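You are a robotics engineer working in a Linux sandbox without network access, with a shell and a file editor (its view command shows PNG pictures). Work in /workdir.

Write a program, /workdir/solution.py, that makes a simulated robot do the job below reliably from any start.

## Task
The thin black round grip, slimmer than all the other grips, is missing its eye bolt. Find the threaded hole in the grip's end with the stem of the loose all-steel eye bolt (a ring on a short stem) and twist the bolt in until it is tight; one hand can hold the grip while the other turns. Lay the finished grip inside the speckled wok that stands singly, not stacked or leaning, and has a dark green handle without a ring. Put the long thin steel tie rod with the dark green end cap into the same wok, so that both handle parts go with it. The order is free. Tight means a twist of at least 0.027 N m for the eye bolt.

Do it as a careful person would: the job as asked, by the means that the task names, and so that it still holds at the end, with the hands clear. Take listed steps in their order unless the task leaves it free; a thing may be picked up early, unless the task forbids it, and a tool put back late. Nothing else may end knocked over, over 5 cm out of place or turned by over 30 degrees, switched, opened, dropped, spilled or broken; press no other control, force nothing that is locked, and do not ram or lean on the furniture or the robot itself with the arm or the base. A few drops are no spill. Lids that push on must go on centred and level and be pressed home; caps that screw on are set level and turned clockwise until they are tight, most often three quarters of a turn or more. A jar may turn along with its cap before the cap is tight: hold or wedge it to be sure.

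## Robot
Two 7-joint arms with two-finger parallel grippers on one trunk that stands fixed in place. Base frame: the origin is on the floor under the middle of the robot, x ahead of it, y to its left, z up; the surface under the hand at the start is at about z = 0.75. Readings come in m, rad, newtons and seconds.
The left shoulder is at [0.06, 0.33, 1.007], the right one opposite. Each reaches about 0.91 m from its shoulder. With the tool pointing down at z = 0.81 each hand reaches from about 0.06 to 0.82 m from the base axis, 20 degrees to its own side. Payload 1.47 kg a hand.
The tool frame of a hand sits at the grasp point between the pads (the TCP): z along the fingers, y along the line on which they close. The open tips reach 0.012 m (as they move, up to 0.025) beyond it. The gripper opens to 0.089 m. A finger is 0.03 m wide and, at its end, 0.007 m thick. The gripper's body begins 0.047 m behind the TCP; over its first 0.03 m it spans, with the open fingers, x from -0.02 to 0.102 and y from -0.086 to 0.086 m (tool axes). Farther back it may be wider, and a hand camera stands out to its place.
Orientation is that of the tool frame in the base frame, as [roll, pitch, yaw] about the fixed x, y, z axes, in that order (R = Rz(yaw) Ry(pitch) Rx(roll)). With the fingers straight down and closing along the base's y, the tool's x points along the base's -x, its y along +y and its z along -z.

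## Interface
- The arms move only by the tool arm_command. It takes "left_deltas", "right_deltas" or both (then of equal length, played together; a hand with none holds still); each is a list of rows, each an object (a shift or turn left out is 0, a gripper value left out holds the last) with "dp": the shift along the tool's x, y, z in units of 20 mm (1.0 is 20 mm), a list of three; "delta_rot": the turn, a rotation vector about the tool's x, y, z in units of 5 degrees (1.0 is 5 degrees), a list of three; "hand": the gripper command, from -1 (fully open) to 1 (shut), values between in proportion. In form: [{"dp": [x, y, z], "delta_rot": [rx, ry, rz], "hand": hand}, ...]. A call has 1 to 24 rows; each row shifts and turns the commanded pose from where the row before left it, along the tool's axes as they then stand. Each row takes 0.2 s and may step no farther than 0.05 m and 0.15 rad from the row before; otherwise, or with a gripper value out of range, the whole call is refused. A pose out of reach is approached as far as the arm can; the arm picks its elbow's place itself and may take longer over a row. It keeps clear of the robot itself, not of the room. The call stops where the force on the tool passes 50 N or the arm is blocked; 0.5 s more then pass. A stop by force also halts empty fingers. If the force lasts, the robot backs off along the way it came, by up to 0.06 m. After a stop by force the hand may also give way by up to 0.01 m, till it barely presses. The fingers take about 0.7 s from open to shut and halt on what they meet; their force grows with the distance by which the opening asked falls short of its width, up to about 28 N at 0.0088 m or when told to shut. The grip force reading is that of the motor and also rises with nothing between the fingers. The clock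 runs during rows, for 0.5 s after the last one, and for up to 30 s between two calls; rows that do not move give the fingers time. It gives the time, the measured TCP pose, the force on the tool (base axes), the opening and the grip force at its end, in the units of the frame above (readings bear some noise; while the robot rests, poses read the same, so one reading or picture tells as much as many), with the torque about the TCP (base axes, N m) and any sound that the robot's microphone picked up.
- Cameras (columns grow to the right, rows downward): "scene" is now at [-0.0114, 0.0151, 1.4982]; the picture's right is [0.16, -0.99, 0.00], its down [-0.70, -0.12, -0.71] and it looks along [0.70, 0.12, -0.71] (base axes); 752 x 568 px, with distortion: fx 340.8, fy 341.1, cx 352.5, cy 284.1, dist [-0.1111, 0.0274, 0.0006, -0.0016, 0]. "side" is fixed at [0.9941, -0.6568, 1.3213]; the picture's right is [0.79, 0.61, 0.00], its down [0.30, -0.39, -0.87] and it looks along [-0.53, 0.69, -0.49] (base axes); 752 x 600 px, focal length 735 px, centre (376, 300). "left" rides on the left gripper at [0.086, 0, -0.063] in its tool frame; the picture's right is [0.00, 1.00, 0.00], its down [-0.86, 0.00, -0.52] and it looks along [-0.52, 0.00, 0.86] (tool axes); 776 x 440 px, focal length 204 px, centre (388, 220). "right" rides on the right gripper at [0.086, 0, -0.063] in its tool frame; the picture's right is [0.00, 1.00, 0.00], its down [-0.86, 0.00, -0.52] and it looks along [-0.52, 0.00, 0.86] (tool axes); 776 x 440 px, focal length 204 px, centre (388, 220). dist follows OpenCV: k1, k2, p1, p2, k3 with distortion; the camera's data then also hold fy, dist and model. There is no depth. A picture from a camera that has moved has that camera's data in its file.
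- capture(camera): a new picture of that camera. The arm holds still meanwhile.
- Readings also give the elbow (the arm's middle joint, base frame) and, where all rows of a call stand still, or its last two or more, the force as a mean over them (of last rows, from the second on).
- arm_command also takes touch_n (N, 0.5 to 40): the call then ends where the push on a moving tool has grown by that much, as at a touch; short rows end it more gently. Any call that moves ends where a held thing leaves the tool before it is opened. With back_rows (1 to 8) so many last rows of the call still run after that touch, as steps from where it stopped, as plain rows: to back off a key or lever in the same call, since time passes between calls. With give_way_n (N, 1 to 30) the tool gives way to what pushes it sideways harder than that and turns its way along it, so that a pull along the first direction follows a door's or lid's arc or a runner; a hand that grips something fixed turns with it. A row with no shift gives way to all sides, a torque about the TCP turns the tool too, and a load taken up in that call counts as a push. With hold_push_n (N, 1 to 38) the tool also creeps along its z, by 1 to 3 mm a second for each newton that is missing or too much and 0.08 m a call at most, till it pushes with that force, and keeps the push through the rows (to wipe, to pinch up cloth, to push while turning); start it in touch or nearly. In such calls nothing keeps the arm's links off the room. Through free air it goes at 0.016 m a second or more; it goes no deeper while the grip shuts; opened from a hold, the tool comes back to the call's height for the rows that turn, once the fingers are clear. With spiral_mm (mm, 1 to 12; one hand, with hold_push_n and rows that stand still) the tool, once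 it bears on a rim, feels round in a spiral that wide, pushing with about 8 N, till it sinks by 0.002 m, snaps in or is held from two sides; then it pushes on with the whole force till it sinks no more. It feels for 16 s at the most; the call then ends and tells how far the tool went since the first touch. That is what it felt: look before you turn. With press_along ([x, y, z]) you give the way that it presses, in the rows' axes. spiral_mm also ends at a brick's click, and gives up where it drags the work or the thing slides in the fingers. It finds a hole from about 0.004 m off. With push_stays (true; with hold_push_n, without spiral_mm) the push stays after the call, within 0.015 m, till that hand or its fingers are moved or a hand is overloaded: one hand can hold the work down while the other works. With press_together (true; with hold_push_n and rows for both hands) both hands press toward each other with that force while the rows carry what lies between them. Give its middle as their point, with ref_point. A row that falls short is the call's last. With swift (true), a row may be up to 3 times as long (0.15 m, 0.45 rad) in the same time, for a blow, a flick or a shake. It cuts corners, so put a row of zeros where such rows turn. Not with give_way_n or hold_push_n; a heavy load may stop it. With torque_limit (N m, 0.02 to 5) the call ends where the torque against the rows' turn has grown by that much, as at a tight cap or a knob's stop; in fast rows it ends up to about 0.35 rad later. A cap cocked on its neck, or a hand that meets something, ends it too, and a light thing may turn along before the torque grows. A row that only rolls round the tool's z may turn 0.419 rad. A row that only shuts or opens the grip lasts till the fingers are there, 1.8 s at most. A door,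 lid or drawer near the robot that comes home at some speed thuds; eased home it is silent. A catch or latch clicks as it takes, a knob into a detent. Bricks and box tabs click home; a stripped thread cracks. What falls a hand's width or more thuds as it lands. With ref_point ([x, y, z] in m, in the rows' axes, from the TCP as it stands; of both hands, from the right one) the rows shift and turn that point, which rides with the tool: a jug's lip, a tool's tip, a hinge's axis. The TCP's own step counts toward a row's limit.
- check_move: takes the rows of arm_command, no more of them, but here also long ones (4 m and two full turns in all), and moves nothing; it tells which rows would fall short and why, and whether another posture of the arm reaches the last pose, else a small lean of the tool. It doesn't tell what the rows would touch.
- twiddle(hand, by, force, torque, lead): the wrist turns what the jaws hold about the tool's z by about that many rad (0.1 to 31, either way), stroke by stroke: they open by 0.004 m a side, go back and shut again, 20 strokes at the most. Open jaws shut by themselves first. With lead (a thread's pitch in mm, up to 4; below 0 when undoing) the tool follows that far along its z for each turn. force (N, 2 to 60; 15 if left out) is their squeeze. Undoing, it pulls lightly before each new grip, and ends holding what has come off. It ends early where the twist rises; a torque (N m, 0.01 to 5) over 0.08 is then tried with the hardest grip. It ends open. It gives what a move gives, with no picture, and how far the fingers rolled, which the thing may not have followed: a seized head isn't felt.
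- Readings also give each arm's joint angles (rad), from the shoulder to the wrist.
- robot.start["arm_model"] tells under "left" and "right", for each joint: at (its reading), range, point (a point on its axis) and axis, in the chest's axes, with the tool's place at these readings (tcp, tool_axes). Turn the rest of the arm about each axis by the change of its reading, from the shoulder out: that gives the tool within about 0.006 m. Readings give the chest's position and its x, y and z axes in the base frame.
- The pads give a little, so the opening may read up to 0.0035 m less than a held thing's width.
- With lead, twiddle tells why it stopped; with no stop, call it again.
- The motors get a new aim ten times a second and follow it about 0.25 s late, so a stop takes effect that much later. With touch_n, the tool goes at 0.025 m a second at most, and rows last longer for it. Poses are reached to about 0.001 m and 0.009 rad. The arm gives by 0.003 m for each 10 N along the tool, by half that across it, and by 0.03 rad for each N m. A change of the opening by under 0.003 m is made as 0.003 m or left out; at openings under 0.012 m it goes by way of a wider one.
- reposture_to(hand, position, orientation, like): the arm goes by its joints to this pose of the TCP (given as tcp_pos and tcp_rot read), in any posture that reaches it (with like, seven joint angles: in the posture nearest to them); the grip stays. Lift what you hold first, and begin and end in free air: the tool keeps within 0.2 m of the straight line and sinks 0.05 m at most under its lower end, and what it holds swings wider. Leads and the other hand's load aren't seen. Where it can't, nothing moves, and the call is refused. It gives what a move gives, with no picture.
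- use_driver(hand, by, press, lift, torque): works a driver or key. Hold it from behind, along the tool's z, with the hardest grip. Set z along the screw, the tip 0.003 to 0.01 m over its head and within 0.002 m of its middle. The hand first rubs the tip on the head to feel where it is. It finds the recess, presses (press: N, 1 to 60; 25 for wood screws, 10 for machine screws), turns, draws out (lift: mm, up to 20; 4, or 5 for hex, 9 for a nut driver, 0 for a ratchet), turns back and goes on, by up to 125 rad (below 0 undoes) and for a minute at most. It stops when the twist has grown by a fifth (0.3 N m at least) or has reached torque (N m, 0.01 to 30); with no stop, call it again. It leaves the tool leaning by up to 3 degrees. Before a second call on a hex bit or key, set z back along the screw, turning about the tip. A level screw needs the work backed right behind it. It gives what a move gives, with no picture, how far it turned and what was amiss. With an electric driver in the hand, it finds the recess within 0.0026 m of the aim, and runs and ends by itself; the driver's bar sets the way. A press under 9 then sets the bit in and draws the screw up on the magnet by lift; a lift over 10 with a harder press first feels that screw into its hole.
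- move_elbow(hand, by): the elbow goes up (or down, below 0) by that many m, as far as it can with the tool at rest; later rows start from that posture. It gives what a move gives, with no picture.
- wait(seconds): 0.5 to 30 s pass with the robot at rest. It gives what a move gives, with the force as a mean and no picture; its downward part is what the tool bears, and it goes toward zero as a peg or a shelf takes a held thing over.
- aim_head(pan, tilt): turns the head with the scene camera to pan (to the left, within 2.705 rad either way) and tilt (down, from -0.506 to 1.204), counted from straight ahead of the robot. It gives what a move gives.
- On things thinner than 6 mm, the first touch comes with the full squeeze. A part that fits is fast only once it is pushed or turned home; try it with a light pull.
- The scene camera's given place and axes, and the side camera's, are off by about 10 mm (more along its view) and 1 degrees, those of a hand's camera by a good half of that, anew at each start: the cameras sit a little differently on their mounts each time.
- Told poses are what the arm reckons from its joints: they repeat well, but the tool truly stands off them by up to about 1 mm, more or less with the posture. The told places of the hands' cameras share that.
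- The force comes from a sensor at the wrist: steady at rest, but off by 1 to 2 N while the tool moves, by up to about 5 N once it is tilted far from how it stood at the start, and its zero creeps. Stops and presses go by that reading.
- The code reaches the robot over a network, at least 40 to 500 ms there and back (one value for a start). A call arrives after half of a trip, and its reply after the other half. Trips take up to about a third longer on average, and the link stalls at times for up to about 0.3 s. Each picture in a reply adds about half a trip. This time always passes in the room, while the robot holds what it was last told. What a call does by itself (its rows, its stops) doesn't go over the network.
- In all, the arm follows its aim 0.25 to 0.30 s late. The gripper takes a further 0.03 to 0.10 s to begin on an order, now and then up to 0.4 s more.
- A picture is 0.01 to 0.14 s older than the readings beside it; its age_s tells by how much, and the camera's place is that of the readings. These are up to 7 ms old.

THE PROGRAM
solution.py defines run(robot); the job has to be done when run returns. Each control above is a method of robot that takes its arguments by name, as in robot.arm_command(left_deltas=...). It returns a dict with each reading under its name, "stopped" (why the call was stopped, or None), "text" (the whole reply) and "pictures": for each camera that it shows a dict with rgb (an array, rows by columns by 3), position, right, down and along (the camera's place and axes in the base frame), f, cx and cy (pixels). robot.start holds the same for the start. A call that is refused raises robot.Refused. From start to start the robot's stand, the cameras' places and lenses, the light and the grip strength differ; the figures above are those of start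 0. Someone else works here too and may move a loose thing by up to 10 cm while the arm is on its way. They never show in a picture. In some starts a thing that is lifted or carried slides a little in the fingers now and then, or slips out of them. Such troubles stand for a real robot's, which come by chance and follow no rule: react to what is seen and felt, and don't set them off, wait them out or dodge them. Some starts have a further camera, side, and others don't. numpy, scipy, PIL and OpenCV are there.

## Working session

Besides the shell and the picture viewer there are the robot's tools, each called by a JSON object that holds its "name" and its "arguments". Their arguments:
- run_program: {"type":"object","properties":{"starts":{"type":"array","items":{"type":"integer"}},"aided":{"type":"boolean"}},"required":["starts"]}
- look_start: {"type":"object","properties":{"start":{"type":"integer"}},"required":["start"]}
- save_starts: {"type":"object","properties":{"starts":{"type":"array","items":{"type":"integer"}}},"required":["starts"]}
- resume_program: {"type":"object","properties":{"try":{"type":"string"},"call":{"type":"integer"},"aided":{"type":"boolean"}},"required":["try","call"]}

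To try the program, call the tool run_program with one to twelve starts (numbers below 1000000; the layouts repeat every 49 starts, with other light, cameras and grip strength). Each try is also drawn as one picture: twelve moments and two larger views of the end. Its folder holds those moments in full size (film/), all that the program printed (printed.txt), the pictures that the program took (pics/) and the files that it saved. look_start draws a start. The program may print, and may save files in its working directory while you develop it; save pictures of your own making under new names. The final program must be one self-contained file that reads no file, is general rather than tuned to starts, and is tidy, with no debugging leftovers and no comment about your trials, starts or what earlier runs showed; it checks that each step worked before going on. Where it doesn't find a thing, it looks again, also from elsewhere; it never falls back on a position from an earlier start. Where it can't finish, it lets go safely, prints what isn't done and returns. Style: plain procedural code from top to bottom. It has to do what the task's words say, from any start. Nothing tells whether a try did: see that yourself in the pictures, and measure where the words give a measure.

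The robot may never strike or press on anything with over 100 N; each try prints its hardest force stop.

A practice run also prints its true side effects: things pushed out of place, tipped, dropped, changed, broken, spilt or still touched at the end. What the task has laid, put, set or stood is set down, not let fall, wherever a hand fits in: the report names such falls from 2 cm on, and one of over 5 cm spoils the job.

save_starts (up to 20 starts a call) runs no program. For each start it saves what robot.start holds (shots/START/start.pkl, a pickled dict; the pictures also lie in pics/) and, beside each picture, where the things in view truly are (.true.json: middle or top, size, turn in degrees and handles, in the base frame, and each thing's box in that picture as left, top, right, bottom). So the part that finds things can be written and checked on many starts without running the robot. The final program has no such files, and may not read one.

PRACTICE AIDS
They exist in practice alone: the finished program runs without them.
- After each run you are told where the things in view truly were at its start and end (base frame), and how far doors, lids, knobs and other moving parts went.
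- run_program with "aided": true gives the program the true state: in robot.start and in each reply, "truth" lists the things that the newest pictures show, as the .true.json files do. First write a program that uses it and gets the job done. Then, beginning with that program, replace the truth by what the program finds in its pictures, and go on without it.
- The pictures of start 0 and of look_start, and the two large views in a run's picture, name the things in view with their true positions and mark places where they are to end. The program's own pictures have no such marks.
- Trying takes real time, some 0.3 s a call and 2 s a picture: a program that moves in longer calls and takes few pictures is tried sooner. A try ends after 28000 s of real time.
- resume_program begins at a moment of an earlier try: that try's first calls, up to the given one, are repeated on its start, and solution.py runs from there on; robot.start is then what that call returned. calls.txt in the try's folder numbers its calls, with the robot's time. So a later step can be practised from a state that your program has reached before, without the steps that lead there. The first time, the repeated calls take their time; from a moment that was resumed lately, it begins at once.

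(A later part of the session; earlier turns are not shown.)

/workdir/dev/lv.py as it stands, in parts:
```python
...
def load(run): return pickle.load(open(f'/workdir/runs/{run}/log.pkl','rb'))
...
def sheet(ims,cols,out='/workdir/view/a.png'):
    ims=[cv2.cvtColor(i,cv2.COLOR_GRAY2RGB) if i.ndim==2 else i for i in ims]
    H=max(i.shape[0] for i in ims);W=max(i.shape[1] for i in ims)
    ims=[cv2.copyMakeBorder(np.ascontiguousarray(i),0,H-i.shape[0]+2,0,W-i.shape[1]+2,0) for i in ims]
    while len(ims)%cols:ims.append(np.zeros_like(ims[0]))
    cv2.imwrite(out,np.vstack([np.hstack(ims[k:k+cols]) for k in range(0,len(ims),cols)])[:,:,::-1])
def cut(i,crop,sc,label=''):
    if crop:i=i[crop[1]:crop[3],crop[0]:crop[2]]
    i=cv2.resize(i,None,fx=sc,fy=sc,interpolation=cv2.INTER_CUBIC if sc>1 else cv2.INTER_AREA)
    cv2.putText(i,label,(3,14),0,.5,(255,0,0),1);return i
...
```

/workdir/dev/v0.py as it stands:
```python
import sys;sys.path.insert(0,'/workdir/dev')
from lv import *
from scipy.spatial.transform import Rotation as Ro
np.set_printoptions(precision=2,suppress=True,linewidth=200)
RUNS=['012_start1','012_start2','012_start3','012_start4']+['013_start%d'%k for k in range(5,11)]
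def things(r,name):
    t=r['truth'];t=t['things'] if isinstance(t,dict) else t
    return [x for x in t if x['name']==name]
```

{"name": "run_program", "arguments": {"starts": [19,21,22,23,24,25,26,27,28,29,30,31], "aided": true}}

```text
start 19: the program ran to its end; ended at 930 s after 550 calls; force stops 0; side effects: none; picture: runs/018_start19/film.png
truly, at the start (base frame, m): thin round grip middle [0.306, -0.155, 0.761], turned -90.0 degrees; wok top [0.687, 0.048, 0.753], turned -75.0 degrees; handle tie rod middle [0.392, 0.063, 0.764], turned -90.0 degrees; speckled wok middle [0.687, 0.048, 0.794], turned -75.0 degrees; eye bolt middle [0.588, -0.288, 0.796], turned -90.0 degrees; tie rod end cap middle [0.365, 0.063, 0.764], slid to 0.0002 (shut 0.0, open 0.08); eye bolt middle [0.601, -0.239, 0.77], turned -90.0 degrees; eye bolt middle [0.369, -0.06, 0.752], turned -90.0 degrees; eye bolt middle [0.589, -0.338, 0.77], turned -90.0 degrees; eye bolt middle [0.607, -0.305, 0.77], turned -90.0 degrees; thick round grip middle [0.673, -0.288, 0.796], turned -90.0 degrees; wok handle middle [0.623, 0.28, 0.811], turned -74.0 degrees; wok handle middle [0.697, -0.23, 0.793], turned -175.0 degrees; eyeless round grip middle [0.67, -0.272, 0.77], turned -90.0 degrees; wok handle middle [0.684, -0.342, 0.798], turned 3.0 degrees; patterned rag middle [0.631, -0.122, 0.752], its own corners [[0.563, -0.136, 0.755], [0.57, -0.1, 0.753], [0.694, -0.109, 0.753], [0.688, -0.145, 0.755]], 41% lying open
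truly, at the end (base frame, m): thin round grip middle [0.374, 0.026, 0.761], turned -90.0 degrees; wok top [0.687, 0.048, 0.753], turned -74.0 degrees; handle tie rod middle [0.655, 0.046, 0.767], turned 2.0 degrees; speckled wok middle [0.687, 0.048, 0.794], turned -74.0 degrees; wok handle middle [0.621, 0.28, 0.811], turned -74.0 degrees; screw middle [0.647, 0.188, 0.807], turned 16.0 degrees; screw middle [0.662, 0.199, 0.818], turned 16.0 degrees; eye bolt middle [0.589, -0.338, 0.77], turned -90.0 degrees; bare wok middle [0.67, -0.524, 0.849], turned 108.0 degrees; eye bolt middle [0.588, -0.288, 0.796], turned -90.0 degrees; bare wok middle [0.67, -0.524, 0.842], turned 90.0 degrees; bare wok middle [0.67, -0.524, 0.834], turned 126.0 degrees; bare wok middle [0.67, -0.524, 0.827], turned 108.0 degrees; eye bolt middle [0.5, -0.053, 0.752], turned 57.0 degrees; bare wok middle [0.67, -0.524, 0.82], turned 90.0 degrees; bare wok middle [0.67, -0.524, 0.813], turned 126.0 degrees
truly, parts that move: tie rod end cap slides from 0 (shut) to 80 (open) mm: 0.2 at the start, 0.2 to 0.7 on the way, 0.5 at the end
Setback: the right hand was stopped on its way
Setback: the right hand was stopped on its way
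Setback: the fingers did not get down beside the eye bolt
Setback: the fingers did not get down beside the eye bolt
Setback: the fingers did not get down beside the eye bolt
Setback: the fingers did not get down beside the eye bolt
Setback: the eye bolt is not where it was seen
Setback: the fingers did not get down beside the eye bolt
Setback: the fingers did not get down beside the eye bolt
Setback: the fingers did not get down beside the eye bolt
Setback: the left hand was stopped on its way
Setback: the fingers did not get down beside the eye bolt
Setback: the fingers did not get down beside the eye bolt
Setback: the fingers did not get down beside the eye bolt
Not done: screwing the eye bolt tight, laying the grip into the wok

start 21: the program ran to its end; ended at 323 s after 178 calls; force stops 0; side effects: none; picture: runs/018_start21/film.png
truly, at the start (base frame, m): thin round grip middle [0.406, -0.105, 0.761], turned -90.0 degrees; wok top [0.787, 0.098, 0.753], turned -75.0 degrees; handle tie rod middle [0.492, 0.113, 0.764], turned -90.0 degrees; speckled wok middle [0.787, 0.098, 0.794], turned -75.0 degrees; tie rod end cap middle [0.465, 0.113, 0.764], slid to 0.0002 (shut 0.0, open 0.08); eye bolt middle [0.469, -0.01, 0.752], turned -90.0 degrees; wok handle middle [0.723, 0.329, 0.811], turned -74.0 degrees; nut middle [0.761, 0.255, 0.815], turned 16.0 degrees
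truly, at the end (base frame, m): thin round grip middle [0.751, 0.116, 0.768], turned 171.0 degrees; wok top [0.787, 0.098, 0.753], turned -75.0 degrees; handle tie rod middle [0.773, 0.096, 0.767], turned -2.0 degrees; speckled wok middle [0.787, 0.098, 0.794], turned -75.0 degrees; wok handle middle [0.723, 0.33, 0.811], turned -74.0 degrees
truly, parts that move: tie rod end cap slides from 0 (shut) to 80 (open) mm: 0.2 at the start, -0 to 0.2 on the way, -0 at the end
All done.

start 22: the program ran to its end; ended at 325 s after 170 calls; force stops 0; side effects: none; picture: runs/018_start22/film.png
truly, at the start (base frame, m): thin round grip middle [0.306, -0.105, 0.761], turned -90.0 degrees; wok top [0.687, 0.098, 0.753], turned -74.0 degrees; handle tie rod middle [0.392, 0.113, 0.764], turned -90.0 degrees; speckled wok middle [0.687, 0.098, 0.794], turned -74.0 degrees; tie rod end cap middle [0.365, 0.113, 0.764], slid to 0.0002 (shut 0.0, open 0.08); nut middle [0.628, 0.245, 0.815], turned 16.0 degrees; wok handle middle [0.622, 0.33, 0.811], turned -74.0 degrees; eye bolt middle [0.369, -0.01, 0.752], turned -90.0 degrees; screwdriver middle [0.692, 0.128, 0.773], turned 6.0 degrees; eye bolt middle [0.588, -0.238, 0.796], turned -90.0 degrees
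truly, at the end (base frame, m): thin round grip middle [0.646, 0.11, 0.769], turned 9.0 degrees; wok top [0.687, 0.098, 0.753], turned -74.0 degrees; handle tie rod middle [0.673, 0.091, 0.767], turned 2.0 degrees; speckled wok middle [0.687, 0.098, 0.794], turned -74.0 degrees; nut middle [0.628, 0.245, 0.815], turned 16.0 degrees; wok handle middle [0.623, 0.33, 0.811], turned -74.0 degrees; bare wok middle [0.67, -0.474, 0.849], turned 108.0 degrees; bare wok middle [0.67, -0.474, 0.842], turned 90.0 degrees; bare wok middle [0.67, -0.474, 0.834], turned 126.0 degrees; bare wok middle [0.67, -0.474, 0.827], turned 108.0 degrees; bare wok middle [0.67, -0.474, 0.82], turned 90.0 degrees; bare wok middle [0.67, -0.474, 0.813], turned 126.0 degrees; eye bolt middle [0.589, -0.288, 0.77], turned -90.0 degrees; bare wok middle [0.67, -0.474, 0.806], turned 108.0 degrees; bare wok middle [0.67, -0.474, 0.798], turned 90.0 degrees; bare wok middle [0.67, -0.474, 0.791], turned 126.0 degrees
truly, parts that move: tie rod end cap slides from 0 (shut) to 80 (open) mm: 0.2 at the start, -0 to 0.2 on the way, -0 at the end
All done.

start 23: the program ran to its end; ended at 334 s after 174 calls; force stops 0; side effects: none; picture: runs/018_start23/film.png
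truly, at the start (base frame, m): thin round grip middle [0.356, -0.105, 0.761], turned -90.0 degrees; wok top [0.737, 0.098, 0.753], turned -74.0 degrees; handle tie rod middle [0.442, 0.113, 0.764], turned -90.0 degrees; speckled wok middle [0.737, 0.098, 0.794], turned -74.0 degrees; eye bolt middle [0.638, -0.238, 0.796], turned -90.0 degrees; eye bolt middle [0.651, -0.189, 0.77], turned -90.0 degrees; eye bolt middle [0.419, -0.01, 0.752], turned -90.0 degrees; eye bolt middle [0.639, -0.288, 0.77], turned -90.0 degrees; eye bolt middle [0.657, -0.255, 0.77], turned -90.0 degrees; thick round grip middle [0.723, -0.238, 0.796], turned -90.0 degrees; wok handle middle [0.747, -0.18, 0.793], turned -175.0 degrees; tie rod end cap middle [0.415, 0.113, 0.764], slid to 0.0002 (shut 0.0, open 0.08); eyeless round grip middle [0.72, -0.222, 0.77], turned -90.0 degrees; patterned rag middle [0.681, -0.072, 0.752], its own corners [[0.613, -0.086, 0.755], [0.62, -0.05, 0.753], [0.744, -0.059, 0.753], [0.738, -0.095, 0.755]], 41% lying open; wok handle middle [0.734, -0.292, 0.798], turned 3.0 degrees; thick round grip middle [0.737, -0.189, 0.77], turned -90.0 degrees
truly, at the end (base frame, m): thin round grip middle [0.702, 0.117, 0.767], turned -6.0 degrees; wok top [0.737, 0.098, 0.753], turned -75.0 degrees; handle tie rod middle [0.724, 0.095, 0.767], turned -5.0 degrees; speckled wok middle [0.737, 0.098, 0.794], turned -75.0 degrees; nut middle [0.678, 0.245, 0.815], turned 16.0 degrees; wok handle middle [0.673, 0.33, 0.811], turned -74.0 degrees; screw middle [0.698, 0.238, 0.807], turned 15.0 degrees; bare wok middle [0.72, -0.474, 0.849], turned 108.0 degrees; bare wok middle [0.72, -0.474, 0.842], turned 90.0 degrees; bare wok middle [0.72, -0.474, 0.834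], turned 126.0 degrees; eye bolt middle [0.639, -0.288, 0.77], turned -90.0 degrees; bare wok middle [0.72, -0.474, 0.827], turned 108.0 degrees
truly, parts that move: tie rod end cap slides from 0 (shut) to 80 (open) mm: 0.2 at the start, 0.2 to 1.3 on the way, 1.3 at the end
All done.

start 24: the program ran to its end; ended at 363 s after 197 calls; force stops 0; side effects: none; picture: runs/018_start24/film.png
truly, at the start (base frame, m): thin round grip middle [0.356, -0.155, 0.761], turned -90.0 degrees; wok top [0.737, 0.048, 0.753], turned -74.0 degrees; handle tie rod middle [0.442, 0.063, 0.764], turned -90.0 degrees; speckled wok middle [0.737, 0.048, 0.794], turned -74.0 degrees; tie rod end cap middle [0.415, 0.063, 0.764], slid to 0.0002 (shut 0.0, open 0.08); eye bolt middle [0.419, -0.06, 0.752], turned -90.0 degrees; eye bolt middle [0.638, -0.288, 0.796], turned -90.0 degrees; wok handle middle [0.672, 0.28, 0.811], turned -74.0 degrees
truly, at the end (base frame, m): thin round grip middle [0.702, 0.068, 0.768], turned -6.0 degrees; wok top [0.737, 0.048, 0.753], turned -74.0 degrees; handle tie rod middle [0.724, 0.043, 0.767], turned -6.0 degrees; speckled wok middle [0.737, 0.048, 0.794], turned -74.0 degrees; wok handle middle [0.673, 0.28, 0.811], turned -74.0 degrees; screw middle [0.698, 0.188, 0.807], turned 16.0 degrees; screw middle [0.713, 0.199, 0.818], turned 15.0 degrees; eye bolt middle [0.639, -0.338, 0.77], turned -90.0 degrees; eye bolt middle [0.638, -0.288, 0.796], turned -90.0 degrees; bare wok middle [0.72, -0.524, 0.849], turned 108.0 degrees; bare wok middle [0.72, -0.524, 0.842], turned 90.0 degrees; bare wok middle [0.72, -0.524, 0.834], turned 126.0 degrees; bare wok middle [0.72, -0.524, 0.827], turned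 108.0 degrees
truly, parts that move: tie rod end cap slides from 0 (shut) to 80 (open) mm: 0.2 at the start, 0.2 to 4.3 on the way, 4.3 at the end
Setback: the left hand was stopped on its way
All done.

start 25: the program ran to its end; ended at 1050 s after 469 calls; force stops 0; side effects: none; picture: runs/018_start25/film.png
truly, at the start (base frame, m): thin round grip middle [0.306, -0.155, 0.761], turned -90.0 degrees; wok top [0.687, 0.048, 0.753], turned -75.0 degrees; handle tie rod middle [0.392, 0.063, 0.764], turned -90.0 degrees; speckled wok middle [0.687, 0.048, 0.794], turned -75.0 degrees; eye bolt middle [0.369, -0.06, 0.752], turned -90.0 degrees; tie rod end cap middle [0.365, 0.063, 0.764], slid to 0.0002 (shut 0.0, open 0.08); eye bolt middle [0.588, -0.288, 0.796], turned -90.0 degrees; eye bolt middle [0.601, -0.239, 0.77], turned -90.0 degrees; nut middle [0.629, 0.195, 0.815], turned 16.0 degrees; wok handle middle [0.623, 0.28, 0.811], turned -74.0 degrees; patterned rag middle [0.631, -0.122, 0.752], its own corners [[0.563, -0.136, 0.755], [0.57, -0.1, 0.753], [0.694, -0.109, 0.753], [0.688, -0.145, 0.755]], 41% lying open; eye bolt middle [0.589, -0.338, 0.77], turned -90.0 degrees; nut middle [0.661, 0.205, 0.815], turned 16.0 degrees
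truly, at the end (base frame, m): thin round grip middle [0.289, 0.125, 0.761], turned 90.0 degrees; wok top [0.687, 0.048, 0.753], turned -75.0 degrees; handle tie rod middle [0.65, 0.035, 0.767], turned 3.0 degrees; speckled wok middle [0.687, 0.048, 0.794], turned -75.0 degrees; nut middle [0.629, 0.195, 0.815], turned 16.0 degrees; wok handle middle [0.623, 0.28, 0.811], turned -74.0 degrees; eye bolt middle [0.356, 0.018, 0.752], turned -2.0 degrees; nut middle [0.661, 0.205, 0.815], turned 16.0 degrees; eye bolt middle [0.589, -0.338, 0.77], turned -90.0 degrees; bare wok middle [0.67, -0.524, 0.849], turned 108.0 degrees; eye bolt middle [0.588, -0.288, 0.796], turned -90.0 degrees; bare wok middle [0.67, -0.524, 0.842], turned 90.0 degrees; bare wok middle [0.67, -0.524, 0.834], turned 126.0 degrees; bare wok middle [0.67, -0.524, 0.827], turned 108.0 degrees; bare wok middle [0.67, -0.524, 0.82], turned 90.0 degrees; bare wok middle [0.67, -0.524, 0.813], turned 126.0 degrees
truly, parts that move: tie rod end cap slides from 0 (shut) to 80 (open) mm: 0.2 at the start, 0.2 to 2.8 on the way, 2.8 at the end
Setback: the right hand was stopped on its way
Setback: the left hand was stopped on its way
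Setback: the left hand was stopped on its way
Setback: the thread did not catch
Setback: the right hand was stopped on its way
Setback: the left hand was stopped on its way
Setback: the grip is not where it was seen
Setback: the grip is not where it was seen
Setback: the grip is not where it was seen
Setback: the grip is not where it was seen
Setback: the grip is not where it was seen
Setback: the grip is not where it was seen
Setback: the grip is not where it was seen
Setback: the grip is not where it was seen
Not done: screwing the eye bolt tight, laying the grip into the wok

start 26: the program ran to its end; ended at 331 s after 178 calls; force stops 0; side effects: none; picture: runs/018_start26/film.png
truly, at the start (base frame, m): thin round grip middle [0.356, -0.055, 0.761], turned -90.0 degrees; wok top [0.737, 0.148, 0.753], turned -75.0 degrees; handle tie rod middle [0.442, 0.163, 0.764], turned -90.0 degrees; speckled wok middle [0.737, 0.148, 0.794], turned -75.0 degrees; eye bolt middle [0.419, 0.04, 0.752], turned -90.0 degrees; tie rod end cap middle [0.415, 0.163, 0.764], slid to 0.0002 (shut 0.0, open 0.08); eye bolt middle [0.638, -0.188, 0.796], turned -90.0 degrees; nut middle [0.679, 0.295, 0.815], turned 16.0 degrees; wok handle middle [0.673, 0.379, 0.811], turned -74.0 degrees; eye bolt middle [0.651, -0.139, 0.77], turned -90.0 degrees
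truly, at the end (base frame, m): thin round grip middle [0.702, 0.166, 0.767], turned -4.0 degrees; wok top [0.737, 0.148, 0.753], turned -75.0 degrees; handle tie rod middle [0.724, 0.147, 0.767], turned -5.0 degrees; speckled wok middle [0.737, 0.148, 0.794], turned -75.0 degrees; nut middle [0.679, 0.295, 0.815], turned 16.0 degrees; wok handle middle [0.673, 0.38, 0.811], turned -74.0 degrees; bare wok middle [0.72, -0.424, 0.849], turned 108.0 degrees; eye bolt middle [0.695, 0.082, 0.765], turned -4.0 degrees; bare wok middle [0.72, -0.424, 0.842], turned 90.0 degrees; bare wok middle [0.72, -0.424, 0.834], turned 126.0 degrees
truly, parts that move: tie rod end cap slides from 0 (shut) to 80 (open) mm: 0.2 at the start, 0.1 to 0.2 on the way, 0.2 at the end
All done.

start 27: the program ran to its end; ended at 375 s after 201 calls; force stops 0; side effects: none; picture: runs/018_start27/film.png
truly, at the start (base frame, m): thin round grip middle [0.406, -0.105, 0.761], turned -90.0 degrees; wok top [0.787, 0.098, 0.753], turned -75.0 degrees; handle tie rod middle [0.492, 0.113, 0.764], turned -90.0 degrees; speckled wok middle [0.787, 0.098, 0.794], turned -75.0 degrees; tie rod end cap middle [0.465, 0.113, 0.764], slid to 0.0002 (shut 0.0, open 0.08); eye bolt middle [0.469, -0.01, 0.752], turned -90.0 degrees; wok handle middle [0.723, 0.329, 0.811], turned -74.0 degrees
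truly, at the end (base frame, m): thin round grip middle [0.757, 0.116, 0.767], turned 173.0 degrees; wok top [0.787, 0.098, 0.753], turned -75.0 degrees; handle tie rod middle [0.778, 0.089, 0.767], turned -5.0 degrees; speckled wok middle [0.787, 0.098, 0.794], turned -75.0 degrees; wok handle middle [0.723, 0.33, 0.811], turned -74.0 degrees
truly, parts that move: tie rod end cap slides from 0 (shut) to 80 (open) mm: 0.2 at the start, 0.2 to 5.2 on the way, 4.9 at the end
Setback: the left hand was stopped on its way
Setback: the left hand was stopped on its way
All done.

start 28: the program ran to its end; ended at 320 s after 171 calls; force stops 0; side effects: none; picture: runs/018_start28/film.png
truly, at the start (base frame, m): thin round grip middle [0.306, -0.105, 0.761], turned -90.0 degrees; wok top [0.687, 0.098, 0.753], turned -75.0 degrees; handle tie rod middle [0.392, 0.113, 0.764], turned -90.0 degrees; speckled wok middle [0.687, 0.098, 0.794], turned -75.0 degrees; tie rod end cap middle [0.365, 0.113, 0.764], slid to 0.0002 (shut 0.0, open 0.08); eye bolt middle [0.369, -0.01, 0.752], turned -90.0 degrees; eye bolt middle [0.588, -0.238, 0.796], turned -90.0 degrees; nut middle [0.629, 0.245, 0.815], turned 16.0 degrees; eye bolt middle [0.601, -0.189, 0.77], turned -90.0 degrees; wok handle middle [0.623, 0.33, 0.811], turned -74.0 degrees; eye bolt middle [0.607, -0.255, 0.77], turned -90.0 degrees; eye bolt middle [0.589, -0.288, 0.77], turned -90.0 degrees
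truly, at the end (base frame, m): thin round grip middle [0.646, 0.111, 0.769], turned 7.0 degrees; wok top [0.687, 0.098, 0.753], turned -75.0 degrees; handle tie rod middle [0.671, 0.096, 0.767], turned -3.0 degrees; speckled wok middle [0.687, 0.098, 0.794], turned -75.0 degrees; nut middle [0.629, 0.245, 0.815], turned 16.0 degrees; wok handle middle [0.623, 0.33, 0.811], turned -74.0 degrees; bare wok middle [0.67, -0.474, 0.849], turned 108.0 degrees; bare wok middle [0.67, -0.474, 0.842], turned 90.0 degrees; bare wok middle [0.67, -0.474, 0.834], turned 126.0 degrees; bare wok middle [0.67, -0.474, 0.827], turned 108.0 degrees; bare wok middle [0.67, -0.474, 0.82], turned 90.0 degrees; bare wok middle [0.67, -0.474, 0.813], turned 126.0 degrees; eye bolt middle [0.589, -0.288, 0.77], turned -90.0 degrees; bare wok middle [0.67, -0.474, 0.806], turned 108.0 degrees; bare wok middle [0.67, -0.474, 0.798], turned 90.0 degrees; bare wok middle [0.67, -0.474, 0.791], turned 126.0 degrees
truly, parts that move: tie rod end cap slides from 0 (shut) to 80 (open) mm: 0.2 at the start, 0.1 to 0.2 on the way, 0.1 at the end
All done.

start 29: the program ran to its end; ended at 359 s after 172 calls; force stops 0; side effects: none; picture: runs/018_start29/film.png
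truly, at the start (base frame, m): thin round grip middle [0.356, -0.105, 0.761], turned -90.0 degrees; wok top [0.737, 0.098, 0.753], turned -75.0 degrees; handle tie rod middle [0.442, 0.113, 0.764], turned -90.0 degrees; speckled wok middle [0.737, 0.098, 0.794], turned -75.0 degrees; tie rod end cap middle [0.415, 0.113, 0.764], slid to 0.0002 (shut 0.0, open 0.08); eye bolt middle [0.419, -0.01, 0.752], turned -90.0 degrees
truly, at the end (base frame, m): thin round grip middle [0.704, 0.117, 0.767], turned -4.0 degrees; wok top [0.737, 0.098, 0.753], turned -75.0 degrees; handle tie rod middle [0.726, 0.101, 0.767], turned -2.0 degrees; speckled wok middle [0.737, 0.098, 0.794], turned -75.0 degrees; wok handle middle [0.673, 0.33, 0.811], turned -74.0 degrees; bare wok middle [0.72, -0.474, 0.849], turned 108.0 degrees; bare wok middle [0.72, -0.474, 0.842], turned 90.0 degrees; bare wok middle [0.72, -0.474, 0.834], turned 126.0 degrees; eye bolt middle [0.639, -0.288, 0.77], turned -90.0 degrees; bare wok middle [0.72, -0.474, 0.827], turned 108.0 degrees
truly, parts that move: tie rod end cap slides from 0 (shut) to 80 (open) mm: 0.2 at the start, 0.2 to 0.5 on the way, 0.5 at the end
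All done.

start 30: the program ran to its end; ended at 366 s after 172 calls; force stops 0; side effects: none; picture: runs/018_start30/film.png
truly, at the start (base frame, m): thin round grip middle [0.356, -0.155, 0.761], turned -90.0 degrees; wok top [0.737, 0.048, 0.753], turned -75.0 degrees; handle tie rod middle [0.442, 0.063, 0.764], turned -90.0 degrees; speckled wok middle [0.737, 0.048, 0.794], turned -75.0 degrees; eye bolt middle [0.419, -0.06, 0.752], turned -90.0 degrees; tie rod end cap middle [0.415, 0.063, 0.764], slid to 0.0002 (shut 0.0, open 0.08); eye bolt middle [0.638, -0.288, 0.796], turned -90.0 degrees; eye bolt middle [0.651, -0.239, 0.77], turned -90.0 degrees; nut middle [0.679, 0.195, 0.815], turned 16.0 degrees
truly, at the end (base frame, m): thin round grip middle [0.699, 0.066, 0.768], turned -3.0 degrees; wok top [0.737, 0.048, 0.753], turned -75.0 degrees; handle tie rod middle [0.724, 0.046, 0.767], turned 0.0 degrees; speckled wok middle [0.737, 0.048, 0.794], turned -75.0 degrees; wok handle middle [0.673, 0.28, 0.811], turned -74.0 degrees; nut middle [0.679, 0.195, 0.815], turned 16.0 degrees; eye bolt middle [0.639, -0.338, 0.77], turned -90.0 degrees; eye bolt middle [0.638, -0.288, 0.796], turned -90.0 degrees; bare wok middle [0.72, -0.524, 0.849], turned 108.0 degrees; bare wok middle [0.72, -0.524, 0.842], turned 90.0 degrees; bare wok middle [0.72, -0.524, 0.834], turned 126.0 degrees; bare wok middle [0.72, -0.524, 0.827], turned 108.0 degrees
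truly, parts that move: tie rod end cap slides from 0 (shut) to 80 (open) mm: 0.2 at the start, 0.2 to 0.8 on the way, 0.7 at the end
All done.

start 31: the program ran to its end; ended at 318 s after 168 calls; force stops 0; side effects: none; picture: runs/018_start31/film.png
truly, at the start (base frame, m): thin round grip middle [0.306, -0.155, 0.761], turned -90.0 degrees; wok top [0.687, 0.048, 0.753], turned -75.0 degrees; handle tie rod middle [0.392, 0.063, 0.764], turned -90.0 degrees; speckled wok middle [0.687, 0.048, 0.794], turned -75.0 degrees; tie rod end cap middle [0.365, 0.063, 0.764], slid to 0.0002 (shut 0.0, open 0.08); eye bolt middle [0.369, -0.06, 0.752], turned -90.0 degrees; nut middle [0.629, 0.195, 0.815], turned 16.0 degrees; wok handle middle [0.623, 0.28, 0.811], turned -74.0 degrees; eye bolt middle [0.588, -0.288, 0.796], turned -90.0 degrees
truly, at the end (base frame, m): thin round grip middle [0.651, 0.066, 0.768], turned -3.0 degrees; wok top [0.687, 0.048, 0.753], turned -75.0 degrees; handle tie rod middle [0.673, 0.049, 0.767], turned 0.0 degrees; speckled wok middle [0.687, 0.048, 0.794], turned -75.0 degrees; nut middle [0.629, 0.195, 0.815], turned 16.0 degrees; wok handle middle [0.623, 0.28, 0.811], turned -74.0 degrees; eye bolt middle [0.589, -0.338, 0.77], turned -90.0 degrees; bare wok middle [0.67, -0.524, 0.849], turned 108.0 degrees; eye bolt middle [0.588, -0.288, 0.796], turned -90.0 degrees; bare wok middle [0.67, -0.524, 0.842], turned 90.0 degrees; bare wok middle [0.67, -0.524, 0.834], turned 126.0 degrees; bare wok middle [0.67, -0.524, 0.827], turned 108.0 degrees; bare wok middle [0.67, -0.524, 0.82], turned 90.0 degrees; bare wok middle [0.67, -0.524, 0.813], turned 126.0 degrees; bare wok middle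 [0.67, -0.524, 0.806], turned 108.0 degrees; eye bolt middle [0.607, -0.305, 0.77], turned -90.0 degrees
truly, parts that move: tie rod end cap slides from 0 (shut) to 80 (open) mm: 0.2 at the start, 0.2 to 0.7 on the way, 0.7 at the end
All done.
```

```bash
cd /workdir && cat > dev/slips.py <<'E'
exec(open('/workdir/dev/tr.py').read().split("if __name__")[0])
import glob
def near(r,p):
    o=''
    for n,s in(('eye bolt','bolt'),('thin round grip','grip'),('handle tie rod','rod')):
        for t in things(r,n):
            c=np.array(t['centre'])
            if np.linalg.norm((c-p)[:2])<0.3 and (c[2]<0.785) and not(s=='bolt' and c[2]>0.765 and c[1]<-0.13 and c[0]>0.57):o+=' %s(%.0f %.0f %.0f y%s)'%(s,*(c*1e3),t.get('yaw'))
    return o
for run in sorted(sum([glob.glob('/workdir/runs/'+g) for g in sys.argv[1:]],[])):
    run=run.split('/')[-1];L=load(run)
    for i,(t,r,p) in enumerate(L):
        if i and 'left the tool' in (r.get('stopped') or ''):
            h='left' if 'left_deltas' in r['args'] else 'right'
            pos=np.array(r[h+'_tcp_pos']);prev=[q for _,q,_ in L[:i] if 'time' in q][-1]
            nxt=[q for _,q,_ in L[i+1:i+12] if q.get('truth')]
            print(run,i,'>'.join(x[:7] for x in r['stack'][3:] if x not in('command','glide','move')),h[0],'w%.0f'%(prev[h+'_grip_width']*1e3),'wok %.0f %.0f'%tuple(r['known']['wok'][:2]*1e3),'from %.0f %.0f %.0f'%tuple(np.array(prev[h+'_tcp_pos'])*1e3),'at %.0f %.0f %.0f'%tuple(pos*1e3),r['stopped'][:6],'/%d'%len(r['args'][h+'_deltas']),'->',max([near(q,pos) for q in nxt[:6]],key=len) if nxt else '')
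E
python3 dev/slips.py '017_*' '018_*' | cut -c1-250; python3 dev/tr.py 018_start25 | sed 's/run>persist>//' | cut -c1-150 | tail -32 | head -26
```

```text
017_start16 66 fit_bol>pick>grasp>approac>make_ro>travel r w4 wok 686 100 from 345 -220 861 at 346 -324 860 stoppe /3 ->  bolt(349 -358 752 y29.0) grip(306 -105 761 y-90.0)
017_start16 67 recover>park>travel r w0 wok 686 100 from 346 -324 860 at 342 -344 880 stoppe /6 ->  bolt(349 -358 752 y29.0) grip(306 -105 761 y-90.0)
017_start16 89 fit_bol>pick>set_dow>travel r w28 wok 686 100 from 352 -142 827 at 356 -26 834 stoppe /15 ->  bolt(377 -86 752 y88.0) grip(306 -105 761 y-91.0)
017_start19 81 fit_bol>hold_le>travel l w22 wok 684 46 from 276 -221 817 at 313 -137 841 stoppe /9 ->  grip(472 -105 761 y-147.0)
017_start19 111 recover>set_dow>travel l w22 wok 684 46 from 364 -20 875 at 364 -20 876 stoppe /12 ->  bolt(355 17 772 y0.0) grip(380 -1 761 y-8.0) rod(651 45 767 y3.0)
018_start19 44 fit_bol>hand_ov>bring_r>travel r w25 wok 686 46 from 320 -480 1020 at 362 -103 952 stoppe /10 ->  bolt(500 -53 752 y57.0) grip(306 -155 761 y-90.0)
018_start19 45 recover>shift r w25 wok 686 46 from 362 -103 952 at 362 -103 961 stoppe /4 ->  bolt(500 -53 752 y57.0) grip(306 -155 761 y-90.0)
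018_start19 413 fit_bol>pick_bo>set_dow>travel l w22 wok 686 46 from 340 -30 817 at 340 90 840 stoppe /4 ->  bolt(500 -53 752 y57.0) grip(372 141 761 y-92.0)
018_start24 85 fit_bol>pick>grasp>shift l w22 wok 736 52 from 324 -155 777 at 324 -155 817 stoppe /5 ->  grip(354 -147 761 y-89.0)
018_start25 80 fit_bol>bring_r>travel r w4 wok 682 44 from 342 -370 860 at 359 -95 1010 stoppe /8 ->  bolt(351 -78 752 y17.0) grip(370 124 762 y-90.0)
018_start25 104 fit_bol>hand_ov>hold_le l w29 wok 682 44 from 362 -20 874 at 362 -19 875 stoppe /15 ->  bolt(260 -78 752 y-134.0) grip(370 126 761 y-90.0) rod(650 35 767 y3.0)
018_start25 119 fit_bol>hand_ov>hold_le>travel l w29 wok 682 44 from 256 -74 814 at 335 -34 860 stoppe /18 ->  bolt(319 -42 752 y137.0) grip(370 126 761 y-90.0)
018_start25 204 recover>make_ro>travel r w4 wok 682 44 from 348 -139 950 at 344 -212 884 stoppe /12 ->  bolt(347 -124 752 y-35.0)
018_start25 225 fit_bol>hand_ov>hold_le>travel l w29 wok 682 44 from 348 -121 813 at 362 -20 875 stoppe /7 ->  bolt(351 -7 752 y7.0) grip(289 125 761 y90.0) rod(650 35 767 y3.0)
018_start27 42 fit_bol>hand_ov>hold_le l w29 wok 788 102 from 468 -20 876 at 468 -20 876 stoppe /15 ->  bolt(366 109 752 y80.0) grip(405 -148 761 y89.0)
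018_start27 58 fit_bol>hand_ov>hold_le>travel l w29 wok 788 102 from 362 109 815 at 411 51 842 stoppe /11 ->  bolt(411 80 752 y158.0) grip(405 -148 761 y89.0)
438 968.3 fit_bolt>pick>grasp>approach>travel>move l 324.2 64.5 954.7 F[ 0.3  0.3 -0.2] Tz0.01 w59.6 q0.11 bolt/r -0.3 0.9 21.2 y-1.0 t0  
439 971.6 fit_bolt>pick>grasp>approach>travel>move l 257.4 127.4 880.6 F[ 0.4  0.3 -0.4] Tz0.01 w59.6 q1.63 bolt/r -0.3 0.7 21.3 y-1.0 t0  
440 fit_bolt>pick>grasp>approach>look capture
441 976.2 fit_bolt>pick>grasp>approach>travel>move l 293.5 126.1 879.9 F[ 0.2  0.3 -0.3] Tz0.01 w59.6 q0.09 bolt/r -0.3 0.8 21.2 y-1.0 t0  
442 979.5 fit_bolt>pick>grasp>approach>travel>move l 329.2 125.1 880.2 F[ 0.2  0.3 -0.3] Tz0.01 w59.6 q-1.50 bolt/r -0.3 0.8 21.3 y-1.0 t0  
443 fit_bolt>pick>grasp>approach>look capture
444 982.2 fit_bolt>pick>grasp>approach>travel>move l 271.8 125.9 809.8 F[ 0.   0.2 -0.6] Tz0.02 w59.6 q-1.40 bolt/r -0.4 0.8 21.3 y-1.0 t0  
445 fit_bolt>pick>grasp>approach>look capture
446 986.8 fit_bolt>pick>grasp>approach>travel>move l 266.3 125.7 844.5 F[ 0.3  0.2 -0.6] Tz0.00 w59.6 q0.19 bolt/r -0.3 0.8 21.2 y-1.0 t0  
447 990.1 fit_bolt>pick>grasp>approach>travel>move l 261.0 126.6 880.7 F[ 0.2  0.2 -0.2] Tz0.01 w59.6 q1.68 bolt/r -0.4 0.8 21.3 y-1.0 t0  
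448 fit_bolt>pick>grasp>approach>look capture
449 994.7 fit_bolt>pick>grasp>approach>travel>move l 295.1 125.6 880.3 F[0.1 0.4 0. ] Tz0.02 w59.6 q0.12 bolt/r -0.3 0.8 21.3 y-1.0 t0  
450 998.0 fit_bolt>pick>grasp>approach>travel>move l 329.7 124.5 880.9 F[ 0.2  0.2 -0.2] Tz0.03 w59.6 q-1.49 bolt/r -0.3 0.8 21.3 y-1.0 t0  
451 fit_bolt>pick>grasp>approach>look capture
452 1000.7 fit_bolt>pick>grasp>approach>travel>move l 271.9 127.0 809.7 F[ 0.1  0.1 -0.2] Tz0.00 w59.6 q-1.40 bolt/r -0.4 0.8 21.3 y-1.0 t0  
453 fit_bolt>pick>grasp>approach>look capture
454 1005.3 fit_bolt>pick>grasp>approach>travel>move l 266.2 126.7 844.2 F[ 0.4  0.4 -0.3] Tz0.01 w59.6 q0.16 bolt/r -0.3 0.8 21.3 y-1.0 t0  
455 1008.6 fit_bolt>pick>grasp>approach>travel>move l 260.7 126.9 880.9 F[ 0.2  0.3 -0.3] Tz0.01 w59.6 q1.66 bolt/r -0.4 0.8 21.3 y-1.0 t0  
456 fit_bolt>pick>grasp>approach>look capture
457 1013.1 fit_bolt>pick>grasp>approach>travel>move l 295.5 125.8 880.6 F[ 0.1  0.4 -0.2] Tz0.01 w59.6 q0.10 bolt/r -0.4 0.9 21.2 y-1.0 t0  
458 1016.5 fit_bolt>pick>grasp>approach>travel>move l 329.8 125.0 880.3 F[ 0.   0.3 -0.1] Tz0.01 w59.6 q-1.48 bolt/r -0.3 0.8 21.3 y-1.0 t0  
459 fit_bolt>pick>grasp>approach>look capture
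460 1021.0 withdraw>recover>park>travel>move l 319.9 479.8 1021.1 F[ 0.4  0.  -0.2] Tz0.01 w59.6 q-1.50 bolt/r -0.3 0.5 21.3 y-1.0 t0  
461 1023.2 withdraw>recover>set_down>travel>move r 354.9 14.1 839.9 F[ 0.2 -0.6 -0.2] Tz0.03 w4.3 q-2.31 bolt/r -0.1 0.9 20.9 y0.0 t0  
462 1024.7 withdraw>recover>set_down>move r 356.2 12.9 839.7 F[ 0.  -1.3 -0.4] Tz0.03 w4.3 q-2.98 bolt/r 0.2 1.1 20.8 y0.0 t23  
463 1029.4 withdraw>recover>set_down>touch_dow r 356.0 14.2 789.6 F[ 0.2 -1.1  0.1] Tz0.03 w4.3 q-3.07 bolt/r -1.0 0.7 20.6 y0.0 t23 row 19 (right han
```

```bash
cd /workdir && python3 - <<'E'
import sys;sys.path.insert(0,'dev')
from lv import *
L=load('018_start25')
ims=[cut(L[i][2]['left']['rgb'],(150,0,626,330),1.0,str(i)) for i in (440,443,445)]
L=load('018_start19')
idx=[i for i,(t,r,p) in enumerate(L) if p and i>45][:3]
ims+=[cut(L[i][2]['left']['rgb'],(150,0,626,330),1.0,str(i)) for i in idx]
sheet(ims,3)
E
python3 dev/tr.py 018_start19 46 62 | sed 's/run>persist>//' | cut -c1-190
```

```text
 46  79.3 recover>shift>move r 361.8 -103.4 1010.8 F[ 0.2 -0.2 -0.2] Tz0.01 w24.8 q-2.06  
 47  82.0 recover>make_room>travel>move r 346.7 -239.5 860.2 F[ 0.2  0.  -0.2] Tz0.00 w24.8 q-2.26  
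 48  84.4 recover>park>travel>move r 321.4 -480.3 1020.0 F[ 0.6  0.  -0.3] Tz0.00 w24.8 q-2.12  
 49  87.6 fit_bolt>pick_bolt>pick>search>travel>move l 366.3 -20.0 875.2 F[ 0.3  0.1 -0.4] Tz0.01 w0.0 q-0.89  
 50  90.3 fit_bolt>pick_bolt>pick>search>travel>move l 389.8 0.4 1030.2 F[ 0.4  0.1 -0.4] Tz0.02 w0.0 q-2.36  
 51 fit_bolt>pick_bolt>pick>search>look capture
 52  95.2 fit_bolt>pick_bolt>pick>grasp>jaws l 389.7 -0.0 1030.2 F[ 0.4  0.2 -0.3] Tz0.02 w60.5 q-2.36  
 53  97.2 fit_bolt>pick_bolt>pick>grasp>approach>travel>move l 511.8 -61.2 880.3 F[0.4 0.1 0.1] Tz0.02 w60.5 q-2.98  
 54 fit_bolt>pick_bolt>pick>grasp>approach>look capture
 55  99.2 fit_bolt>pick_bolt>pick>grasp>approach>travel>move l 504.2 -56.5 810.5 F[ 0.6 -0.3  0. ] Tz0.02 w60.5 q-2.99  
 56 fit_bolt>pick_bolt>pick>grasp>approach>look capture
 57 101.1 fit_bolt>pick_bolt>pick>grasp>jaws l 503.5 -56.4 810.2 F[ 0.4  0.  -0.2] Tz0.02 w41.3 q-2.99  
 58 102.1 fit_bolt>pick_bolt>pick>grasp>travel>move l 504.1 -55.2 804.8 F[ 0.2  0.1 -0.2] Tz0.01 w41.3 q-2.96  
 59 103.7 fit_bolt>pick_bolt>pick>grasp>touch_dow l 503.6 -55.5 800.5 F[-0.4  0.2  0.4] Tz0.06 w41.3 q-2.96 row 4 (left hand): the force on the tool changed by 
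 60 105.4 fit_bolt>pick_bolt>pick>grasp>shift>move l 503.6 -55.4 860.8 F[ 0.4  0.1 -0.3] Tz0.00 w41.3 q-2.96  
 61 107.5 fit_bolt>pick_bolt>pick>search>travel>move l 389.6 -0.1 1030.1 F[ 0.6  0.2 -0.1] Tz0.01 w41.3 q-2.36  
 62 fit_bolt>pick_bolt>pick>search>look capture
```

View /workdir/view/a.png

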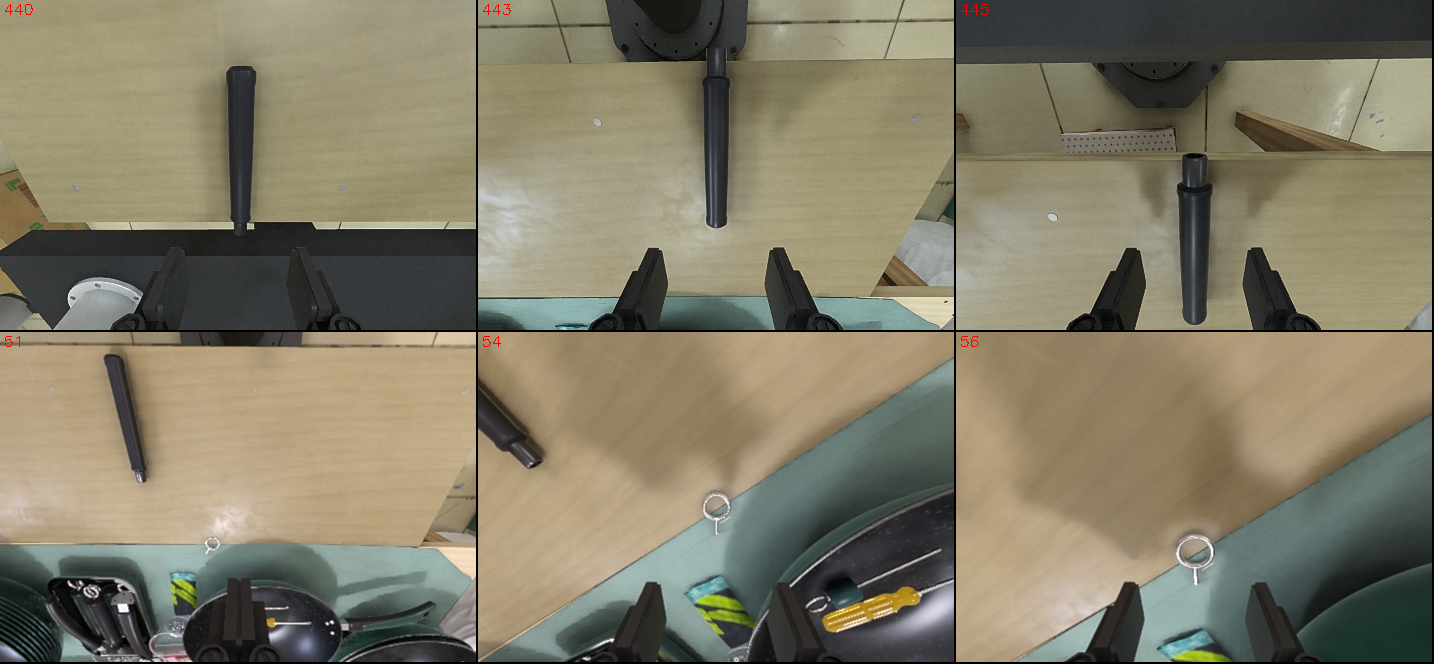

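```bash
cd /workdir && python3 dev/tr.py 018_start25 128 204 | sed 's/run>persist>//; s/fit_bolt>//' | grep -v capture | cut -c1-215 | grep -E "hand_over|hold_lev|start_thr|clasp" | sed 's/ F\[[^]]*\]//; s/ Tz[^ ]*//; s/ q[-0-9.]* / /'
```

```text
134 280.4 pick_bolt>pick>grasp>clasp>jaws l 320.2 -39.0 775.0 w28.8 bolt/l 3.7 -0.5 23.0 y137.0 t90  
136 284.5 hand_over>hold_leve>travel>move l 362.2 -20.6 874.3 w28.8 bolt/l 3.2 -0.3 22.3 y88.0 t90  
137 288.6 hand_over>hold_leve>move l 362.2 -20.4 875.2 w28.8 bolt/l 2.8 -0.8 22.8 y170.0 t1  
138 289.9 hand_over>jaws r 319.6 -480.0 1020.4 w24.8 bolt/l 2.7 -0.6 22.9 y170.0 t1  
139 292.9 hand_over>bring_rig>travel>move r 358.3 -102.3 951.9 w24.8 bolt/l 2.8 -0.5 23.0 y170.0 t1  
140 294.4 hand_over>bring_rig>travel>move r 358.0 -42.7 932.3 w24.8 bolt/l 2.8 -0.3 22.0 y170.0 t1 bolt/r -1.0 0.7 54.3 y170.0 t1  
141 297.9 hand_over>touch_dow r 358.4 -42.2 913.3 w24.8 bolt/l 3.5 -0.5 23.1 y170.0 t1 bolt/r -0.8 -0.9 35.3 y170.0 t1 row 12 (right hand): the force on the tool changed  
142 299.0 hand_over>shift>move r 358.5 -42.0 914.3 w24.8 bolt/l 3.4 -0.5 23.2 y170.0 t1 bolt/r -0.7 -1.1 36.3 y170.0 t1  
143 300.3 hand_over>clasp>jaws r 358.6 -41.9 914.4 w8.0 bolt/l 3.5 -0.3 22.2 y170.0 t1 bolt/r -0.5 -0.2 36.4 y170.0 t1  
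144 301.6 hand_over>clasp>jaws r 358.6 -42.5 914.2 w4.3 bolt/l 3.7 -0.1 22.9 y170.0 t2 bolt/r -0.4 0.4 36.2 y170.0 t2  
145 302.9 hand_over>release>jaws l 363.0 -20.5 874.3 w39.6 bolt/r -0.4 0.8 36.4 y170.0 t2  
146 304.2 hand_over>shift>move r 359.4 -35.4 939.6 w4.3 bolt/r -0.4 1.3 36.6 y170.0 t2  
147 305.6 hand_over>clasp>jaws l 363.0 -20.5 874.3 w7.1 bolt/l 28.7 0.4 14.8 y170.0 t2 bolt/r -0.5 0.4 36.6 y170.0 t2  
148 306.9 hand_over>clasp>jaws l 362.9 -20.5 874.3 w4.8 bolt/l 28.7 0.4 13.8 y170.0 t2 bolt/r -0.4 1.4 36.7 y170.0 t2  
149 308.2 hand_over>release>jaws r 359.5 -35.5 939.7 w20.0 bolt/l 28.8 -0.4 13.7 y170.0 t1 bolt/r -1.4 1.5 36.7 y170.0 t1  
150 309.3 hand_over>shift>move r 359.3 -35.8 925.9 w20.0 bolt/l 28.7 -0.7 14.6 y171.0 t1 bolt/r -1.6 0.9 22.9 y171.0 t1  
151 310.6 hand_over>clasp>jaws r 359.2 -35.8 926.0 w8.0 bolt/l 28.7 -0.4 13.7 y171.0 t1 bolt/r -1.6 1.9 23.0 y171.0 t1  
152 311.9 hand_over>clasp>jaws r 359.2 -35.7 926.0 w4.3 bolt/l 28.7 -0.7 14.5 y170.0 t1 bolt/r -1.7 0.8 23.0 y170.0 t1  
153 313.5 hand_over>release>jaws l 362.9 -20.7 874.3 w59.2 bolt/r -1.6 0.9 22.9 y170.0 t1  
154 314.8 hand_over>shift>move r 358.9 -36.2 950.6 w4.3 bolt/r -0.9 1.2 22.6 y171.0 t1  
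173 351.0 pick>grasp>clasp>jaws l 306.9 158.2 777.2 w22.0 grip/l -31.2 0.1 16.2 y163.0 t90 bolt/r -2.2 0.6 23.3 y178.0 t1  
175 355.8 hold_leve>travel>move l 362.3 -20.1 875.3 w22.0 grip/l -25.6 1.2 46.3 y142.0 t57 bolt/r -2.1 0.6 23.3 y178.0 t1  
176 360.6 hold_leve>move l 362.4 -19.7 875.3 w22.0 grip/l -25.3 2.9 47.2 y-128.0 t33 bolt/r -2.2 0.6 23.3 y178.0 t1  
179 365.7 start_thr>travel>move r 359.7 -34.7 989.9 w4.3 grip/l -25.4 1.2 46.9 y-128.0 t33 bolt/r -1.3 0.8 22.9 y170.0 t1  
180 366.8 start_thr>travel>move r 358.4 -34.8 989.9 w4.3 grip/l -25.4 1.1 46.9 y-128.0 t33 bolt/r -1.3 1.1 22.9 y170.0 t1  
181 371.2 start_thr>touch_dow r 358.3 -34.8 959.8 w4.3 grip/l -25.2 1.0 46.9 y-128.0 t33 bolt/r -1.5 1.1 20.8 y170.0 t0 row 17 (right hand): the force on the tool changed  
182 383.1 start_thr r 360.6 -28.5 948.9 w4.3 bolt/l 54.0 -0.8 7.4 y170.0 t2 grip/l -25.0 1.0 47.4 y-129.0 t34 bolt/r -1.0 1.1 20.9 y170.0 t2 row 2 (right hand): it sank and bears agai
183 387.2 start_thr>turn_righ r 362.4 -28.4 947.7 w4.3 bolt/l 54.6 -0.5 7.8 y-10.0 t2 grip/l -24.4 0.5 47.7 y-129.0 t34 bolt/r -1.9 -0.6 20.7 y-10.0 t2  
184 388.3 start_thr>shift>move r 362.2 -29.1 948.3 w4.3 bolt/l 54.7 0.4 7.5 y-10.0 t2 grip/l -25.3 0.3 47.1 y-129.0 t34 bolt/r -2.8 -1.1 20.3 y-10.0 t2  
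185 389.4 start_thr>shift>move r 362.0 -28.9 948.5 w4.3 bolt/l 54.6 0.2 7.6 y-10.0 t2 grip/l -24.4 0.4 47.2 y-129.0 t34 bolt/r -2.5 -1.0 20.5 y-10.0 t2  
186 390.5 start_thr>shift>move r 361.8 -29.3 949.5 w4.3 bolt/l 54.6 -0.3 8.1 y-10.0 t2 grip/l -24.4 -0.2 47.7 y-129.0 t34 bolt/r -2.2 -0.4 20.5 y-10.0 t2  
187 391.6 start_thr>shift>move r 361.7 -29.0 950.0 w4.3 bolt/l 55.4 -0.2 7.3 y-10.0 t2 grip/l -24.7 0.7 48.0 y-129.0 t34 bolt/r -2.2 -1.2 20.0 y-10.0 t2  
188 392.8 start_thr>shift>move r 361.4 -28.7 951.8 w4.3 bolt/l 56.1 0.5 7.1 y-10.0 t2 grip/l -25.0 0.5 47.6 y-129.0 t34 bolt/r -2.9 -0.7 20.8 y-10.0 t2  
189 393.9 start_thr>shift>move r 360.9 -29.1 952.7 w4.3 bolt/l 57.0 0.3 7.7 y-10.0 t2 grip/l -25.0 0.5 47.2 y-129.0 t34 bolt/r -2.3 -0.2 20.7 y-10.0 t2  
190 395.0 start_thr>shift>move r 360.3 -28.6 955.0 w4.3 bolt/l 60.8 4.1 8.4 y-10.0 t2 grip/l -24.2 0.2 47.4 y-129.0 t34 bolt/r -2.7 -0.6 21.0 y-10.0 t2  
191 396.1 start_thr>move r 360.2 -28.9 991.4 w4.3 grip/l -24.2 0.0 47.0 y-129.0 t34 bolt/r -2.6 -0.9 20.4 y-10.0 t2  
192 399.4 start_thr>travel>move r 359.4 -31.7 990.7 w4.3 grip/l -24.2 0.1 47.0 y-129.0 t34 bolt/r -1.3 -0.2 20.7 y80.0 t0  
193 402.7 start_thr>travel>move r 358.7 -34.3 990.2 w4.3 grip/l -24.2 0.3 47.1 y-129.0 t34 bolt/r -1.2 0.5 20.2 y170.0 t0  
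194 407.3 start_thr>touch_dow r 359.6 -34.2 957.7 w4.3 grip/l -24.9 0.1 47.1 y-129.0 t34 bolt/r -1.4 0.4 20.7 y170.0 t0 row 19 (right hand): the force on the tool changed  
195 420.3 start_thr r 354.5 -41.7 943.6 w4.3 bolt/l 51.0 2.8 24.3 y170.0 t2 grip/l -24.0 0.5 48.2 y-130.0 t36 bolt/r -1.6 0.7 20.6 y170.0 t2 row 2 (right hand): it sank and bears agai
196 424.4 start_thr>turn_righ r 353.8 -41.4 935.1 w4.3 grip/l -24.1 0.2 48.9 y-130.0 t35 bolt/r -2.9 -0.6 20.1 y-10.0 t2  
197 425.5 start_thr>shift>move r 353.4 -41.9 935.5 w4.3 grip/l -24.2 0.5 48.6 y-130.0 t35 bolt/r -2.3 -0.3 20.5 y-10.0 t2  
198 426.6 start_thr>shift>move r 353.1 -41.8 936.7 w4.3 grip/l -23.7 0.2 48.6 y-130.0 t36 bolt/r -2.2 -1.2 20.7 y-10.0 t2  
199 427.8 start_thr>shift>move r 353.7 -41.9 937.9 w4.3 grip/l -23.8 0.2 48.2 y-130.0 t36 bolt/r -2.6 -0.1 19.9 y-10.0 t2  
200 428.9 start_thr>shift>move r 354.5 -41.8 941.0 w4.3 bolt/l 48.6 6.8 23.9 y-10.0 t2 grip/l -23.3 0.3 48.3 y-130.0 t36 bolt/r -2.6 -1.1 21.0 y-10.0 t2  
201 431.0 start_thr>move r 354.5 -40.8 990.5 w4.3 grip/l -23.9 0.3 49.1 y-130.0 t35 bolt/r -2.7 -1.0 20.5 y-10.0 t2  
```

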